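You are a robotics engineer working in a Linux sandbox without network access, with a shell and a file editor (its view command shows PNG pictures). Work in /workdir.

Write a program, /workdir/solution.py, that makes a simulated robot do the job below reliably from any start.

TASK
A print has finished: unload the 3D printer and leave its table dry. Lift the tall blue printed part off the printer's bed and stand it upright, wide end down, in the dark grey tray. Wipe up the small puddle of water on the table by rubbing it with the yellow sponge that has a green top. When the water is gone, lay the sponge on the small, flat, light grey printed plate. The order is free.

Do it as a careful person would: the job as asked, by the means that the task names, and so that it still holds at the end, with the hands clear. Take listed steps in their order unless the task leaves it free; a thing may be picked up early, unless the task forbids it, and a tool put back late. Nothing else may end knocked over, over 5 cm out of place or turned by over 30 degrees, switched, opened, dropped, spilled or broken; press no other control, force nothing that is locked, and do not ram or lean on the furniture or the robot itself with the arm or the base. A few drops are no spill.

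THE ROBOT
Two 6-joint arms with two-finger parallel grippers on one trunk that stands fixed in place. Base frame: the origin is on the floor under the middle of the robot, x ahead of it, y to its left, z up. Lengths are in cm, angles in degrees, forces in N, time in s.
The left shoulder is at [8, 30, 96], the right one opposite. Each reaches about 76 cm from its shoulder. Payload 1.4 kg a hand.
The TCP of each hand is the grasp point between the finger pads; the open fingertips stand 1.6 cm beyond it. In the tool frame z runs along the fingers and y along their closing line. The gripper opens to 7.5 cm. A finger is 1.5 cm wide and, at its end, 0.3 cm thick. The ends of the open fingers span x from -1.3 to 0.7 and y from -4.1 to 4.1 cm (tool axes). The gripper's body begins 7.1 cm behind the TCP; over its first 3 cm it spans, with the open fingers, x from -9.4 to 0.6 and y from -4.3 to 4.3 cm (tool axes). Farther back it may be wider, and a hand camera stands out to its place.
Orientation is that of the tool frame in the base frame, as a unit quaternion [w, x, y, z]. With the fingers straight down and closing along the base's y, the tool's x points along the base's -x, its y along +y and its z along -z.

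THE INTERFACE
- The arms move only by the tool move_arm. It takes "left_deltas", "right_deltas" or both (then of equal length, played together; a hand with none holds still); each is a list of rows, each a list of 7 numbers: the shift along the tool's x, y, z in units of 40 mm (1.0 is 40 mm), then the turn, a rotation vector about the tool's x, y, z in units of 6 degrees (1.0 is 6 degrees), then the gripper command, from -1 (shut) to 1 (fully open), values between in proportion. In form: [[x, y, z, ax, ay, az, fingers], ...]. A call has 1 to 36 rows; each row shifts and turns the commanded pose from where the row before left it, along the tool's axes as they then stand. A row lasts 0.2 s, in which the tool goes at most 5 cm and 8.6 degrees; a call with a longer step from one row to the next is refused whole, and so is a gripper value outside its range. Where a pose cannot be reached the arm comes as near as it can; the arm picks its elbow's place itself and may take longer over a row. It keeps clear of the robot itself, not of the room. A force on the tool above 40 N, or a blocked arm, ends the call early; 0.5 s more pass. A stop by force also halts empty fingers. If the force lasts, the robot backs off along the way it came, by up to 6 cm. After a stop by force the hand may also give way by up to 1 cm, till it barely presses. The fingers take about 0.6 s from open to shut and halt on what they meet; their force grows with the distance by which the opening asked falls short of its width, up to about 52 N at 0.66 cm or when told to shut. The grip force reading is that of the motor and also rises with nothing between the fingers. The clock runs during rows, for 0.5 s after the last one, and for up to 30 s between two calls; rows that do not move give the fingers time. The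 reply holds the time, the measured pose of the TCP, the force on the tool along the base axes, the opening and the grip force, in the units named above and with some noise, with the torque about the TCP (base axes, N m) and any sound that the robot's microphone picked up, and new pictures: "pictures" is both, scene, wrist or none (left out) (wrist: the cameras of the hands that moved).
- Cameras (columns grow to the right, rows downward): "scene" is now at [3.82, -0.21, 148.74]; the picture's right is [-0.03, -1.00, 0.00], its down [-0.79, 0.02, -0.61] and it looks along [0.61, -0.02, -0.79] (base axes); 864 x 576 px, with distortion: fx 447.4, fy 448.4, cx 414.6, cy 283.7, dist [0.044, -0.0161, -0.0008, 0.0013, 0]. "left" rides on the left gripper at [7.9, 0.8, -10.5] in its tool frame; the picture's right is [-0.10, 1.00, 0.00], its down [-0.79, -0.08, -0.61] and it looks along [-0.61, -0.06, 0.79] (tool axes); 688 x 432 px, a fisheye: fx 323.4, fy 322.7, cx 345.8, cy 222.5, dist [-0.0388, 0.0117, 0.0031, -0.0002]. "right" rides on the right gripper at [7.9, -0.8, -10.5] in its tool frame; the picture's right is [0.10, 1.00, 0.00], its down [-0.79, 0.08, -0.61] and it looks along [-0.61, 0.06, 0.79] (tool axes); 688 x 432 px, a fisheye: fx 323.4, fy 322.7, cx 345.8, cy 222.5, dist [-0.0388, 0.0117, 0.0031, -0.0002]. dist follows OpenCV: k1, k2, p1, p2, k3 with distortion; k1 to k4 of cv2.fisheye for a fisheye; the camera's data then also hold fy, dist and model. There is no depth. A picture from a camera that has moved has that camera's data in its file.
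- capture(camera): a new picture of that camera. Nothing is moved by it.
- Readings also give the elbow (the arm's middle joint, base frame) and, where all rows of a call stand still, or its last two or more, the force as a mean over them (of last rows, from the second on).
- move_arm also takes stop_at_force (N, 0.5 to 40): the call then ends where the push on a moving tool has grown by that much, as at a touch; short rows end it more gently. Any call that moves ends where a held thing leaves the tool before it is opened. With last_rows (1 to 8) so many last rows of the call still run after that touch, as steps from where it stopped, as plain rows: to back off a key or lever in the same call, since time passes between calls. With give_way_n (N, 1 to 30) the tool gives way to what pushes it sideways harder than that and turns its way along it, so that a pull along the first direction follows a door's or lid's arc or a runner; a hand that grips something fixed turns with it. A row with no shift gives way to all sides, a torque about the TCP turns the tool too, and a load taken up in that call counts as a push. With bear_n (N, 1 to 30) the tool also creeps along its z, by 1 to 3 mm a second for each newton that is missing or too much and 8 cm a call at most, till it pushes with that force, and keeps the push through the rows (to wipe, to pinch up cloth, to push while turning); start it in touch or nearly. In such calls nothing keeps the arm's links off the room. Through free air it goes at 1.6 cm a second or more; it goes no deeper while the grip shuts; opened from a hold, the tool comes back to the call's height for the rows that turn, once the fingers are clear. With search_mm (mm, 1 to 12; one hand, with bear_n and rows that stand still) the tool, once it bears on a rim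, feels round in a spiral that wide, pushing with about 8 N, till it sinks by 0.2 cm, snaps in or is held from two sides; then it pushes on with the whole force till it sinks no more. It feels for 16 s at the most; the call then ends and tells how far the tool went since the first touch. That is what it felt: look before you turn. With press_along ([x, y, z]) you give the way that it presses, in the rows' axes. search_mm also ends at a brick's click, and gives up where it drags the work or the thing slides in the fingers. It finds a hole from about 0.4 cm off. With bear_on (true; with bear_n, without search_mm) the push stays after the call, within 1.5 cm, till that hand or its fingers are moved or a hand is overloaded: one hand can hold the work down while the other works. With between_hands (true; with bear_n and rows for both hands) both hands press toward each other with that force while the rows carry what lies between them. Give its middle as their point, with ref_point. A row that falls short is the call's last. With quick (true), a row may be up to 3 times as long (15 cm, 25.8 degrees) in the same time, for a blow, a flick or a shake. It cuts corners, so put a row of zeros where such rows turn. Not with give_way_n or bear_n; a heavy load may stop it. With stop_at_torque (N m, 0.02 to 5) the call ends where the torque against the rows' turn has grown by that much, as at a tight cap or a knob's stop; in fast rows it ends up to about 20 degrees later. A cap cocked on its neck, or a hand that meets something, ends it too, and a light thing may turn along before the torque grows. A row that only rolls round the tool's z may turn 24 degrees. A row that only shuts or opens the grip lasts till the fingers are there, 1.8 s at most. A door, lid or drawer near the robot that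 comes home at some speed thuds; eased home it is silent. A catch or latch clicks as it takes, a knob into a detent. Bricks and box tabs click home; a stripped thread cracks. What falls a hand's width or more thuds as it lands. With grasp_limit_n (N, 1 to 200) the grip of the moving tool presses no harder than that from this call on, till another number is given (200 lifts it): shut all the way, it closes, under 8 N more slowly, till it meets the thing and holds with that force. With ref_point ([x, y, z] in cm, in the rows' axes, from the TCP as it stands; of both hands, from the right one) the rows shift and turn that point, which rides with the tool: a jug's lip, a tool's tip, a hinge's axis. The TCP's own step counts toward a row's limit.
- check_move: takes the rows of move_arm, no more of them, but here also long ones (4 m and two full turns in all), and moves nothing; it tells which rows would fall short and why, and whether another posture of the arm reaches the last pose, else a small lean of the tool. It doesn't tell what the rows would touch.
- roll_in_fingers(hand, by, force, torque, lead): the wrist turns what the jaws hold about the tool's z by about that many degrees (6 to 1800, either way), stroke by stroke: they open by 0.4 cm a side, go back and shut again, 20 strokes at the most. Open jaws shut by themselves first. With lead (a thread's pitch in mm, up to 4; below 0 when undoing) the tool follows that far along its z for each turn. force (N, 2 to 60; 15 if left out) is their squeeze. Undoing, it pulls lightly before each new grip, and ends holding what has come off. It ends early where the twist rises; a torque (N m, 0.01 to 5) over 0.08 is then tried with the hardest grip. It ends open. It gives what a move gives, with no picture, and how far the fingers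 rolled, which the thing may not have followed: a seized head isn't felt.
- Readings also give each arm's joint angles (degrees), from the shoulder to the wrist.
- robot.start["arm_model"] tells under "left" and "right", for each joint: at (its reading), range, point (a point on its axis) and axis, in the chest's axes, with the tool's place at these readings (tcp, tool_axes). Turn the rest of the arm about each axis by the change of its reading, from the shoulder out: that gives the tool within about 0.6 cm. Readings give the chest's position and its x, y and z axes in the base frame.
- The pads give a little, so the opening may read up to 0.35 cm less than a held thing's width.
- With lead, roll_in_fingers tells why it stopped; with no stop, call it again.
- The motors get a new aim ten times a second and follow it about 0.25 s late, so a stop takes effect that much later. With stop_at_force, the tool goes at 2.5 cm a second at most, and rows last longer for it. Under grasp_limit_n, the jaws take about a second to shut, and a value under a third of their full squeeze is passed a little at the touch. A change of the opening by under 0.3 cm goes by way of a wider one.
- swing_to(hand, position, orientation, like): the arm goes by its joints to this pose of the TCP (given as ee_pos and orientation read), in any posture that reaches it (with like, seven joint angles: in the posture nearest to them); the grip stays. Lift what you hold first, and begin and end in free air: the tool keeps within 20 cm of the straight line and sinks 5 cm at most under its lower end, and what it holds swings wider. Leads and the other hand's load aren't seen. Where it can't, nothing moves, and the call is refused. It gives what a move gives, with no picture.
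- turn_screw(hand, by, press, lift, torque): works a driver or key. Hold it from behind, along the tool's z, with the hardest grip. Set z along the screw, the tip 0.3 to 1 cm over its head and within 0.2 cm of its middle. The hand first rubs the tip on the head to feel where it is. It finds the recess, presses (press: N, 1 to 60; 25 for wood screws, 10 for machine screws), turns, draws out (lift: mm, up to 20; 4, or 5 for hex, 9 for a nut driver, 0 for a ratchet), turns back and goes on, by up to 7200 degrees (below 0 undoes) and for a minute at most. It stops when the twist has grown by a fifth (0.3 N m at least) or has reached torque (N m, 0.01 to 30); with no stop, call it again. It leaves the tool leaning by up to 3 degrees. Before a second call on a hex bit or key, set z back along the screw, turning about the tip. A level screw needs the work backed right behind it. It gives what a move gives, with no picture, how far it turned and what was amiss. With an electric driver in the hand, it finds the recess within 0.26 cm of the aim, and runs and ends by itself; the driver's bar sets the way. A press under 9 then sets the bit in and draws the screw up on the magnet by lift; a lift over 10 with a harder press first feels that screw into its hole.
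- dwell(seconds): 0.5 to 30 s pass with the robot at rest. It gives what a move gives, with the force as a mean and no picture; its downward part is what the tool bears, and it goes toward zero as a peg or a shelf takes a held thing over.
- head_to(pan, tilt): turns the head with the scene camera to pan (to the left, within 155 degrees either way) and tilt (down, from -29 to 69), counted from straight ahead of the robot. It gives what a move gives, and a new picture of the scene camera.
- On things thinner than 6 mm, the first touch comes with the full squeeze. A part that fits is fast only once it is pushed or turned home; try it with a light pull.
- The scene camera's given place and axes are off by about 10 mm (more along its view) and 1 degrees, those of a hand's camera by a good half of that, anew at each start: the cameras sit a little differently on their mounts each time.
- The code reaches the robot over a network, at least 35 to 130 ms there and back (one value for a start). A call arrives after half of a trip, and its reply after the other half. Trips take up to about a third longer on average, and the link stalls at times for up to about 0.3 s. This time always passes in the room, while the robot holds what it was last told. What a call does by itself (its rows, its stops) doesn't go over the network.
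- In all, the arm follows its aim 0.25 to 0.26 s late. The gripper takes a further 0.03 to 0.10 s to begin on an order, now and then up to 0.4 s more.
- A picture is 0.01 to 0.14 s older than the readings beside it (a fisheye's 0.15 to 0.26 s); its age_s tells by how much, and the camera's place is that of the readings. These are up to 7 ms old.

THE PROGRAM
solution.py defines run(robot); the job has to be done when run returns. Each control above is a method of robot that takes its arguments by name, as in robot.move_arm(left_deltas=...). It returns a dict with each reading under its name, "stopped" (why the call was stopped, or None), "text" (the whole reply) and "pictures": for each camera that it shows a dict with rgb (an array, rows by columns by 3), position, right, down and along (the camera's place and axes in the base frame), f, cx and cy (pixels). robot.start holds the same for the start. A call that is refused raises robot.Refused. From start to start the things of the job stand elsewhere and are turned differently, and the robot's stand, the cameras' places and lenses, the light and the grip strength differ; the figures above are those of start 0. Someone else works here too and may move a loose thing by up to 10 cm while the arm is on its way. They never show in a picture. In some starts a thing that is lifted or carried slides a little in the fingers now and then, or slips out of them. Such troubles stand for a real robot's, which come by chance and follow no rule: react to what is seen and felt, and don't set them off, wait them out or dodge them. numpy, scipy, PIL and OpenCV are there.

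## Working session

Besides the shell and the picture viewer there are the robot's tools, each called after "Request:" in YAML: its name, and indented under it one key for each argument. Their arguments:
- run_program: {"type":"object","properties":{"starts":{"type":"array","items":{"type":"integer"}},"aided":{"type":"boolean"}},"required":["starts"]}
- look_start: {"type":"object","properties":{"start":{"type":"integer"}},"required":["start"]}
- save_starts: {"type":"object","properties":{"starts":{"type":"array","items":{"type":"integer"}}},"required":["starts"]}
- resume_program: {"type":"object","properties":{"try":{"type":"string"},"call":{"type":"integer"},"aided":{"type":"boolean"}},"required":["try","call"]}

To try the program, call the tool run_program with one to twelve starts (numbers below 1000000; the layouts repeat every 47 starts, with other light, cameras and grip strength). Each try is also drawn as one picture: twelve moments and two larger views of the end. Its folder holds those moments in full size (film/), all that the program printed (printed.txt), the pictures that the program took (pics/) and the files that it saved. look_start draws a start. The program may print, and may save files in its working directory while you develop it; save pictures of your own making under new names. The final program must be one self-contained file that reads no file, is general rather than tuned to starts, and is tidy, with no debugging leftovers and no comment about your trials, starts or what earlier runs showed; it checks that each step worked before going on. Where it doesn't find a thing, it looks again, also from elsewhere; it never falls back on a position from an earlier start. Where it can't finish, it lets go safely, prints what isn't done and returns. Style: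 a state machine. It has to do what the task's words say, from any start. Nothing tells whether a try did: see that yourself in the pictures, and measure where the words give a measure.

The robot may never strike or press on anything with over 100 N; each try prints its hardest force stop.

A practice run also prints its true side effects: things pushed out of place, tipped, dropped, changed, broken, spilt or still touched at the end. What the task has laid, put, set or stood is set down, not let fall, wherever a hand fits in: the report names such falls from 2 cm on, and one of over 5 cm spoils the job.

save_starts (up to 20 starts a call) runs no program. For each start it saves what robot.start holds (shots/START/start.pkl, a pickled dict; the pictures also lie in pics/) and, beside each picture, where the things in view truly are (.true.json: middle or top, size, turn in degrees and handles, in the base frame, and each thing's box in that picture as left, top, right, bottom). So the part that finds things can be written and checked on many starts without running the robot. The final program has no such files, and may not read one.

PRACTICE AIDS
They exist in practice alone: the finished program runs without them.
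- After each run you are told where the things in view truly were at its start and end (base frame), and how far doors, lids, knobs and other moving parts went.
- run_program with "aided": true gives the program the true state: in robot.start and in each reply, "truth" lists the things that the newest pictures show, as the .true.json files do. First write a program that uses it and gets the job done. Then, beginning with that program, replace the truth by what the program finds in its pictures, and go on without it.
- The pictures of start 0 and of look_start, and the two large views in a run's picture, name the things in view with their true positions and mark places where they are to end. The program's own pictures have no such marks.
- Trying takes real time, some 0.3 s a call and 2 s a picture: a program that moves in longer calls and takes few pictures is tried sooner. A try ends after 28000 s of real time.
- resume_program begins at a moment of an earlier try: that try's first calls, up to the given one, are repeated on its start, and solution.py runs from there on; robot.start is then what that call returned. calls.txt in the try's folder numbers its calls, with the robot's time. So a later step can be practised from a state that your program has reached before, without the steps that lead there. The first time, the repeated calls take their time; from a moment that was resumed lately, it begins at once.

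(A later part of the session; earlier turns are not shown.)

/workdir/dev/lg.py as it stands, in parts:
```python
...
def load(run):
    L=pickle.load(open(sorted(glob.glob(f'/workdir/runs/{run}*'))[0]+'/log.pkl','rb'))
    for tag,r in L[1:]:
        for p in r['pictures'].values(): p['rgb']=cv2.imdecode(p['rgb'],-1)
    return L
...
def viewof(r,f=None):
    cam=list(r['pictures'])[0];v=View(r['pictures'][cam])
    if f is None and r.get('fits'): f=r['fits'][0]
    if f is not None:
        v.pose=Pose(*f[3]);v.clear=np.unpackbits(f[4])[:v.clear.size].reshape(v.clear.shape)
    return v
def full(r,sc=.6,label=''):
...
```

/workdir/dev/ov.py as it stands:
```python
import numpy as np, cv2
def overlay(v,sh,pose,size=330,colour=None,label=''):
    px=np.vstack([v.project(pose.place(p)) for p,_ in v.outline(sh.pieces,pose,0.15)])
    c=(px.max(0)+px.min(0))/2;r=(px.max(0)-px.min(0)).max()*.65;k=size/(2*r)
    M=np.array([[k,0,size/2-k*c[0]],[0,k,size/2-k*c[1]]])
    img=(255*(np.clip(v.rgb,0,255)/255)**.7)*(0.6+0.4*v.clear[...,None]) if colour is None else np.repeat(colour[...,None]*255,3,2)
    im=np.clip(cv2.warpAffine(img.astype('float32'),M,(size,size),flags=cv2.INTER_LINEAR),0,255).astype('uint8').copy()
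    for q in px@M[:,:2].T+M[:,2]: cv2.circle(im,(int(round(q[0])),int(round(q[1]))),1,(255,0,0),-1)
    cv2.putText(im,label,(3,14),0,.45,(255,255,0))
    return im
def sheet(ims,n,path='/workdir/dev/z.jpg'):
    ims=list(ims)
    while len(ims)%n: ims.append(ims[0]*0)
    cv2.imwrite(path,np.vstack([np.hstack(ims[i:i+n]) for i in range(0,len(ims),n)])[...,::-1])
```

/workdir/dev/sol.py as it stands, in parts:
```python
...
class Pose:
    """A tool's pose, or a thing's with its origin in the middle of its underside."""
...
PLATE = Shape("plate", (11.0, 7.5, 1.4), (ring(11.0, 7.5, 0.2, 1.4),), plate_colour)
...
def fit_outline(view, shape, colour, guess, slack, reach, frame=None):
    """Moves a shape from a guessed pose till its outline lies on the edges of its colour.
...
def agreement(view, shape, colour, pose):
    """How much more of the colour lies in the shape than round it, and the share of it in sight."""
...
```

Request:
run_program:
  starts: [4,24,36,37,38,39]
  aided: true

```text
start 4: the program ran to its end; ended at 212 s after 124 calls; force stops 0; side effects: none; picture: runs/017_start4/film.png
truly, at the start (base frame, cm): blue printed part middle [81.0, 23.9, 105.8], turned -90.0 degrees; finished parts tray middle [63.4, 1.9, 91.4], turned -63.0 degrees; sponge middle [39.9, -32.0, 91.6]; grey printed plate middle [45.4, -10.1, 90.7], turned -113.0 degrees; hex key middle [65.0, 34.0, 90.2], turned -78.0 degrees; pliers middle [47.2, 59.9, 90.8], turned -90.0 degrees
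truly, at the end (base frame, cm): blue printed part middle [62.8, 4.3, 97.3], turned -143.0 degrees; finished parts tray middle [63.4, 1.9, 91.4], turned -63.0 degrees; sponge middle [45.7, -10.8, 93.0]; grey printed plate middle [45.5, -10.0, 90.7], turned -113.0 degrees; pliers middle [47.2, 59.9, 90.8], turned -90.0 degrees
truly, parts that move: print bed slides from 0 (shut) to 170 (open) mm: 170 at the start, 170 to 170 on the way, 170 at the end; head cable chain slides from 0 (shut) to 55 (open) mm: 0 at the start, 0 to 0 on the way, 0 at the end; print key slides from 0 (shut) to 3 (open) mm: -0 at the start, -0 to -0 on the way, -0 at the end; heat key slides from 0 (shut) to 3 (open) mm: -0 at the start, -0 to -0 on the way, -0 at the end; printer gantry slides from 0 (shut) to 168 (open) mm: 0 at the start, 0 to 0.2 on the way, 0.2 at the end; bed key slides from 0 (shut) to 3 (open) mm: -0 at the start, -0 to -0 on the way, -0 at the end; printer power switch turns from -14 (shut) to 14 (open) degrees: 14 at the start, 14 to 14 on the way, 14 at the end; stop key slides from 0 (shut) to 3 (open) mm: -0 at the start, -0 to -0 on the way, -0 at the end
blue p [-2.4  0.6  5.9] 0; sponge [0.7 0.5 2.3] ; PREPARE SURVEY APPROACH_PART GRASP_PART FETCH_PART GRASP_PART LIFT_PART SET_PART SURVEY sponge-ok 
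The job is done.

start 24: the program ran to its end; ended at 184 s after 109 calls; force stops 0; side effects: none; picture: runs/017_start24/film.png
truly, at the start (base frame, cm): blue printed part middle [81.0, 23.9, 105.8], turned -90.0 degrees; finished parts tray middle [63.5, -4.2, 91.4], turned -1.0 degrees; sponge middle [51.4, -30.9, 91.6]; grey printed plate middle [44.4, 0.2, 90.7], turned -12.0 degrees; hex key middle [65.0, 34.0, 90.2], turned -78.0 degrees; pliers middle [47.2, 59.9, 90.8], turned -90.0 degrees; scrap tub middle [68.0, -37.0, 93.5], turned -90.0 degrees; printed test cube middle [68.5, 51.0, 91.0], turned 21.0 degrees
truly, at the end (base frame, cm): blue printed part middle [63.4, -3.3, 97.3], turned -147.0 degrees; finished parts tray middle [63.5, -4.2, 91.4], turned -1.0 degrees; sponge middle [44.0, 1.0, 93.0]; grey printed plate middle [44.4, 0.2, 90.7], turned -12.0 degrees; pliers middle [47.2, 59.9, 90.8], turned -90.0 degrees; printed gear middle [65.0, 60.0, 90.8], turned -90.0 degrees
truly, parts that move: print bed slides from 0 (shut) to 170 (open) mm: 170 at the start, 170 to 170 on the way, 170 at the end; head cable chain slides from 0 (shut) to 55 (open) mm: 0 at the start, 0 to 0 on the way, 0 at the end; print key slides from 0 (shut) to 3 (open) mm: -0 at the start, -0 to -0 on the way, -0 at the end; heat key slides from 0 (shut) to 3 (open) mm: -0 at the start, -0 to -0 on the way, -0 at the end; bed key slides from 0 (shut) to 3 (open) mm: -0 at the start, -0 to -0 on the way, -0 at the end; printer power switch turns from -14 (shut) to 14 (open) degrees: 14 at the start, 14 to 14 on the way, 14 at the end; printer gantry slides from 0 (shut) to 168 (open) mm: 0 at the start, 0 to 0.1 on the way,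 0.1 at the end; bed cable chain slides from 0 (shut) to 85 (open) mm: 85 at the start, 85 to 85 on the way, 85 at the end
blue p [-0.1  0.9  5.9] 0; sponge [-0.6  0.7  2.3] ; part-ok sponge-ok 
The job is done.

start 36: the program ran to its end; ended at 172 s after 108 calls; force stops 0; side effects: none; picture: runs/017_start36/film.png
truly, at the start (base frame, cm): blue printed part middle [76.0, 33.9, 105.8], turned -90.0 degrees; finished parts tray middle [56.2, 17.1, 91.4], turned 52.0 degrees; sponge middle [49.8, -36.4, 91.6]; grey printed plate middle [35.5, 13.4, 90.7], turned 172.0 degrees; hex key middle [60.0, 44.0, 90.2], turned -78.0 degrees; bed cleaner spray trigger middle [60.5, -56.7, 108.0], turned to -0.0 degrees (shut 0.0, open 20.0); bed cleaner spray middle [62.0, -54.0, 101.2], turned 60.0 degrees; pliers middle [42.2, 69.9, 90.8], turned -90.0 degrees; scrap tub middle [63.0, -27.0, 93.5], turned -90.0 degrees; heat key middle [70.4, 9.3, 103.0], slid to -0.0 (shut 0.0, open 0.3)
truly, at the end (base frame, cm): blue printed part middle [56.3, 17.1, 97.3], turned -117.0 degrees; finished parts tray middle [56.2, 17.1, 91.4], turned 52.0 degrees; sponge middle [35.5, 12.7, 93.0]; grey printed plate middle [35.5, 13.4, 90.7], turned 172.0 degrees; pliers middle [42.2, 69.9, 90.8], turned -90.0 degrees; bed cleaner spray trigger middle [60.5, -56.7, 108.0], turned to -0.0 degrees (shut 0.0, open 20.0); bed cleaner spray middle [62.0, -54.0, 101.2], turned 60.0 degrees; hex key middle [60.0, 44.0, 90.2], turned -78.0 degrees; printed gear middle [60.0, 70.0, 90.8], turned -90.0 degrees; printed test cube middle [63.5, 61.0, 91.0], turned 21.0 degrees
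truly, parts that move: bed cleaner spray trigger turns from 0 (shut) to 20 (open) degrees: -0 at the start, -0 to -0 on the way, -0 at the end; heat key slides from 0 (shut) to 3 (open) mm: -0 at the start, -0 to -0 on the way, -0 at the end; print key slides from 0 (shut) to 3 (open) mm: -0 at the start, -0 to -0 on the way, -0 at the end; bed key slides from 0 (shut) to 3 (open) mm: -0 at the start, -0 to -0 on the way, -0 at the end; printer power switch turns from -14 (shut) to 14 (open) degrees: 14 at the start, 14 to 14 on the way, 14 at the end; print bed slides from 0 (shut) to 170 (open) mm: 170 at the start, 170 to 170 on the way, 170 at the end; head cable chain slides from 0 (shut) to 55 (open) mm: 0 at the start, 0 to 0 on the way, 0 at the end; printer gantry slides from 0 (shut) to 168 (open) mm: 0 at the start, 0 to 0.1 on the way, 0.1 at the end
blue p [ 0.1 -0.1  5.9] 0; sponge [-0.1  0.7  2.3] ; part-ok sponge-ok 
The job is done.

start 37: the program ran to its end; ended at 181 s after 114 calls; force stops 0; side effects: none; picture: runs/017_start37/film.png
truly, at the start (base frame, cm): blue printed part middle [81.0, 28.9, 105.8], turned -90.0 degrees; finished parts tray middle [64.4, 3.6, 91.4], turned -77.0 degrees; sponge middle [45.2, -20.7, 91.6]; grey printed plate middle [42.3, -0.6, 90.7], turned 140.0 degrees; hex key middle [65.0, 39.0, 90.2], turned -78.0 degrees; scrap tub middle [68.0, -32.0, 93.5], turned -90.0 degrees; pliers middle [47.2, 64.9, 90.8], turned -90.0 degrees
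truly, at the end (base frame, cm): blue printed part middle [64.5, 4.0, 97.3], turned -103.0 degrees; finished parts tray middle [64.4, 3.6, 91.4], turned -77.0 degrees; sponge middle [42.2, -0.5, 93.0]; grey printed plate middle [42.3, -0.6, 90.7], turned 140.0 degrees; pliers middle [47.2, 64.9, 90.8], turned -90.0 degrees
truly, parts that move: bed cleaner spray trigger turns from 0 (shut) to 20 (open) degrees: -0 at the start, -0 to -0 on the way, -0 at the end; print bed slides from 0 (shut) to 170 (open) mm: 170 at the start, 170 to 170 on the way, 170 at the end; head cable chain slides from 0 (shut) to 55 (open) mm: 0 at the start, 0 to 0 on the way, 0 at the end; print key slides from 0 (shut) to 3 (open) mm: -0 at the start, -0 to -0 on the way, -0 at the end; heat key slides from 0 (shut) to 3 (open) mm: -0 at the start, -0 to -0 on the way, -0 at the end; bed key slides from 0 (shut) to 3 (open) mm: -0 at the start, -0 to -0 on the way, -0 at the end; printer gantry slides from 0 (shut) to 168 (open) mm: 0 at the start, 0 to 0.1 on the way, 0.1 at the end; printer power switch turns from -14 (shut) to 14 (open) degrees: 14 at the start, 14 to 14 on the way, 14 at the end
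blue p [-0.4  0.2  5.9] 0; sponge [ 0.1 -0.   2.3] ; part-ok sponge-ok 
The job is done.

start 38: the program ran to its end; ended at 193 s after 118 calls; force stops 0; side effects: none; picture: runs/017_start38/film.png
truly, at the start (base frame, cm): blue printed part middle [81.0, 28.9, 105.8], turned -90.0 degrees; finished parts tray middle [65.7, 9.6, 91.4], turned -86.0 degrees; sponge middle [54.7, -36.2, 91.6]; grey printed plate middle [44.6, -5.0, 90.7], turned -47.0 degrees; hex key middle [65.0, 39.0, 90.2], turned -78.0 degrees; scrap tub middle [68.0, -32.0, 93.5], turned -90.0 degrees; pliers middle [47.2, 64.9, 90.8], turned -90.0 degrees
truly, at the end (base frame, cm): blue printed part middle [65.8, 9.4, 97.3], turned -108.0 degrees; finished parts tray middle [65.7, 9.6, 91.4], turned -86.0 degrees; sponge middle [43.8, -5.7, 93.0]; grey printed plate middle [44.6, -5.0, 90.7], turned -47.0 degrees; pliers middle [47.2, 64.9, 90.8], turned -90.0 degrees; bed cleaner spray trigger middle [65.5, -61.7, 108.0], turned to -0.0 degrees (shut 0.0, open 20.0)
truly, parts that move: bed cleaner spray trigger turns from 0 (shut) to 20 (open) degrees: -0 at the start, -0 to -0 on the way, -0 at the end; print bed slides from 0 (shut) to 170 (open) mm: 170 at the start, 170 to 170 on the way, 170 at the end; head cable chain slides from 0 (shut) to 55 (open) mm: 0 at the start, 0 to 0 on the way, 0 at the end; print key slides from 0 (shut) to 3 (open) mm: -0 at the start, -0 to -0 on the way, -0 at the end; heat key slides from 0 (shut) to 3 (open) mm: -0 at the start, -0 to -0 on the way, -0 at the end; bed key slides from 0 (shut) to 3 (open) mm: -0 at the start, -0 to -0 on the way, -0 at the end; printer gantry slides from 0 (shut) to 168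 (open) mm: 0 at the start, 0 to 0.1 on the way, 0.1 at the end; bed cable chain slides from 0 (shut) to 85 (open) mm: 85 at the start, 85 to 85 on the way, 85 at the end
blue p [0.2 0.1 5.9] 0; sponge [-0.  -1.1  2.3] ; part-ok GRASP_SPONGE CHECK_WATER WIPE CHECK_WATER LAY_SPONGE 
LAY_SPONGE failed: the hand camera does not see the plate
 RECOVER CHECK_WATER LAY_SPONGE SURVEY 
The job is done.

start 39: the program ran to its end; ended at 184 s after 113 calls; force stops 0; side effects: none; picture: runs/017_start39/film.png
truly, at the start (base frame, cm): blue printed part middle [81.0, 23.9, 105.8], turned -90.0 degrees; finished parts tray middle [63.3, 7.2, 91.4], turned -2.0 degrees; sponge middle [47.7, -33.2, 91.6]; grey printed plate middle [42.9, -16.4, 90.7], turned 68.0 degrees; hex key middle [65.0, 34.0, 90.2], turned -78.0 degrees; pliers middle [47.2, 59.9, 90.8], turned -90.0 degrees; scrap tub middle [68.0, -37.0, 93.5], turned -90.0 degrees; printed test cube middle [68.5, 51.0, 91.0], turned 21.0 degrees
truly, at the end (base frame, cm): blue printed part middle [59.0, 7.8, 97.3], turned -99.0 degrees; finished parts tray middle [63.3, 7.2, 91.4], turned -2.0 degrees; sponge middle [43.1, -16.9, 93.0]; grey printed plate middle [42.9, -16.4, 90.7], turned 68.0 degrees; pliers middle [47.2, 59.9, 90.8], turned -90.0 degrees
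truly, parts that move: print bed slides from 0 (shut) to 170 (open) mm: 170 at the start, 170 to 170 on the way, 170 at the end; head cable chain slides from 0 (shut) to 55 (open) mm: 0 at the start, 0 to 0 on the way, 0 at the end; print key slides from 0 (shut) to 3 (open) mm: -0 at the start, -0 to -0 on the way, -0 at the end; heat key slides from 0 (shut) to 3 (open) mm: -0 at the start, -0 to -0 on the way, -0 at the end; bed key slides from 0 (shut) to 3 (open) mm: -0 at the start, -0 to -0 on the way, -0 at the end; printer gantry slides from 0 (shut) to 168 (open) mm: 0 at the start, 0 to 0.1 on the way, 0.1 at the end; printer power switch turns from -14 (shut) to 14 (open) degrees: 14 at the start, 14 to 14 on the way, 14 at the end; bed cable chain slides from 0 (shut) to 85 (open) mm: 85 at the start, 85 to 85 on the way, 85 at the end
blue p [-4.3  0.4  5.9] 0; sponge [-0.4 -0.4  2.3] ; part-ok sponge-ok 
The job is done.
```

```bash
cd /workdir/runs; for d in 017_*; do echo $d; grep -h "release\|touch " $d/trace.txt | cut -c1-120 | tr '\n' '|'; echo; done; grep -A22 "^== LAY_SPONGE" 017_start38/trace.txt | grep "fit\|==" | cut -c1-170; cd ../dev; python3 - <<'E'
from lg import *
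ims=[]
for run in ('017_start38','015_start32'):
    L=load(run)
    ks=[k for k,(t,r) in enumerate(L) if t=='LAY_SPONGE' and r['pictures']][:3]
    for k in ks:
        r=L[k][1];a=full(r,.6,f'{run} #{k}');v=viewof(r,r['fits'][-1]);S=PLATE
        b=cv2.resize(np.dstack([(S.colour(v)*255*(0.4+0.6*v.clear)).astype('uint8')]*3),a.shape[1::-1])
        for g in r['fits'][-1][5]:
            g=Pose(*g);q=fit_outline(v,S,S.colour(v),g,np.array((3,3,1.2,4,4,12.)),24);print(run,k,q and (q.at,q.tilt,agreement(v,S,S.colour(v),q)))
        ims+=[cv2.resize(np.hstack([a,b]),None,fx=.75,fy=.75)]
sheet(ims,2)
E
```

```text
017_start24
    touch -0.42 above expected, height_error 2.32|    release [63.7, -3.7, 97.6] 6 hand [ 63.08  -4.95 103.55] hd -62|    touch -0.84 above expected, height_error -0.04|    touch 0.14 above expected, height_error -0.04|
017_start36
    touch 0.03 above expected, height_error -0.65|    release [56.0, 17.1, 97.5] 4 hand [ 56.05  17.18 100.99] hd -24|    touch -0.32 above expected, height_error 0.85|    touch 0.33 above expected, height_error 0.85|
017_start37
    touch -0.10 above expected, height_error -0.94|    release [65.8, 3.5, 97.7] 9 hand [ 66.54   3.36 101.07] hd -14|    touch 0.61 above expected, height_error 0.50|    touch 0.01 above expected, height_error 0.50|
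017_start38
    touch -0.36 above expected, height_error 1.74|    release [66.0, 9.4, 97.6] 6 hand [ 64.53   8.54 103.2 ] hd -21|    touch -0.56 above expected, height_error 0.42|    touch -0.76 above expected, height_error 0.42|
017_start39
    touch -0.13 above expected, height_error 0.44|    release [61.9, 6.9, 97.8] 14 hand [ 62.4    6.33 102.58] hd -23|    touch -0.76 above expected, height_error 1.16|    touch -0.52 above expected, height_error 1.16|
017_start4
    release [80.1, 23.9, 105.8] 0 hand [ 80.8   23.73 104.43] hd -5|    touch 0.77 above expected, height_error -2.17|    release [63.8, 2.8, 97.9] 17 hand [65.2   2.27 99.92] hd -54|    touch -0.80 above expected, height_error 0.69|    touch 0.06 above expected, height_error 0.69|
== LAY_SPONGE
    fit sponge hand: mid [ 35.5  -11.11  99.24] yaw -35 tilt [0.5 0.7] agr 0.91/0.64 truth [35.6, -11.6, 99.3]  
    fit plate hand: NONE of 3 truth [44.6, -5.0, 90.7] -47.0 0
== RECOVER
== CHECK_WATER
    fit sponge hand: mid [ 31.86 -39.6  102.07] yaw -15 tilt [-0.5  0.4] agr 0.91/0.63 truth [32.0, -39.6, 102.1]  
    fit blue part head: mid [65.16  8.58 96.9 ] yaw 0 tilt [-0. -0.] agr 0.80/1.00 truth [65.8, 9.4, 97.3] -108.0 0
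    fit tray head: mid [65.45  8.8  91.4 ] yaw 95 tilt [-0. -0.] agr 0.84/0.76 truth [65.7, 9.6, 91.4] -86.0 0
    fit plate head: mid [44.33 -5.68 90.7 ] yaw 132 tilt [0. 0.] agr 0.93/1.00 truth [44.6, -5.0, 90.7] -47.0 0
== LAY_SPONGE
    fit sponge hand: mid [ 35.84 -11.03  99.22] yaw -35 tilt [ 0.1 -0.4] agr 0.91/0.64 truth [35.9, -11.5, 99.3]  
    fit plate hand: NONE of 3 truth [44.6, -5.0, 90.7] -47.0 0
== SURVEY
017_start38 95 (array([45.41, -4.98, 89.91]), 1.355246745666681, (0.7408207058906555, 0.8414441042964214))
017_start38 95 (array([45.35, -4.99, 89.94]), 1.1107688816834371, (0.741259753704071, 0.8398900169204738))
017_start38 95 (array([45.35, -4.99, 89.94]), 1.1107688816834371, (0.741259753704071, 0.8398900169204738))
017_start38 101 (array([45.84, -4.81, 89.59]), 2.191450826302072, (0.7026862502098083, 0.8577861556183893))
017_start38 101 (array([45.84, -4.82, 89.59]), 2.1371009601344557, (0.7028303146362305, 0.8572027239392352))
017_start38 101 (array([45.84, -4.82, 89.59]), 2.1371009601344557, (0.7028303146362305, 0.8572027239392352))
015_start32 103 (array([40.43, 13.2 , 90.81]), 3.473241312396808, (0.777155876159668, 0.8800799467021986))
015_start32 103 (array([40.44, 13.21, 90.8 ]), 3.517488441740129, (0.7767716646194458, 0.8803020208749722))
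015_start32 103 (array([40.44, 13.21, 90.8 ]), 3.517488441740129, (0.7767716646194458, 0.8803020208749722))
015_start32 106 (array([40.84, 13.1 , 90.23]), 2.918370241279826, (0.7154123187065125, 0.41028139846509926))
015_start32 106 (array([40.85, 13.11, 90.22]), 2.9421842636687696, (0.7154123187065125, 0.41073170731707315))
015_start32 106 (array([40.85, 13.11, 90.22]), 2.9421842636687696, (0.7154123187065125, 0.41073170731707315))
015_start32 111 (array([40.31, 13.1 , 90.9 ]), 3.2076703814792666, (0.7814685702323914, 0.8101806239737275))
015_start32 111 (array([40.32, 13.11, 90.89]), 3.2474992715193345, (0.7815607190132141, 0.8106716336145502))
015_start32 111 (array([40.32, 13.11, 90.89]), 3.2474992715193345, (0.7815607190132141, 0.8106716336145502))
```

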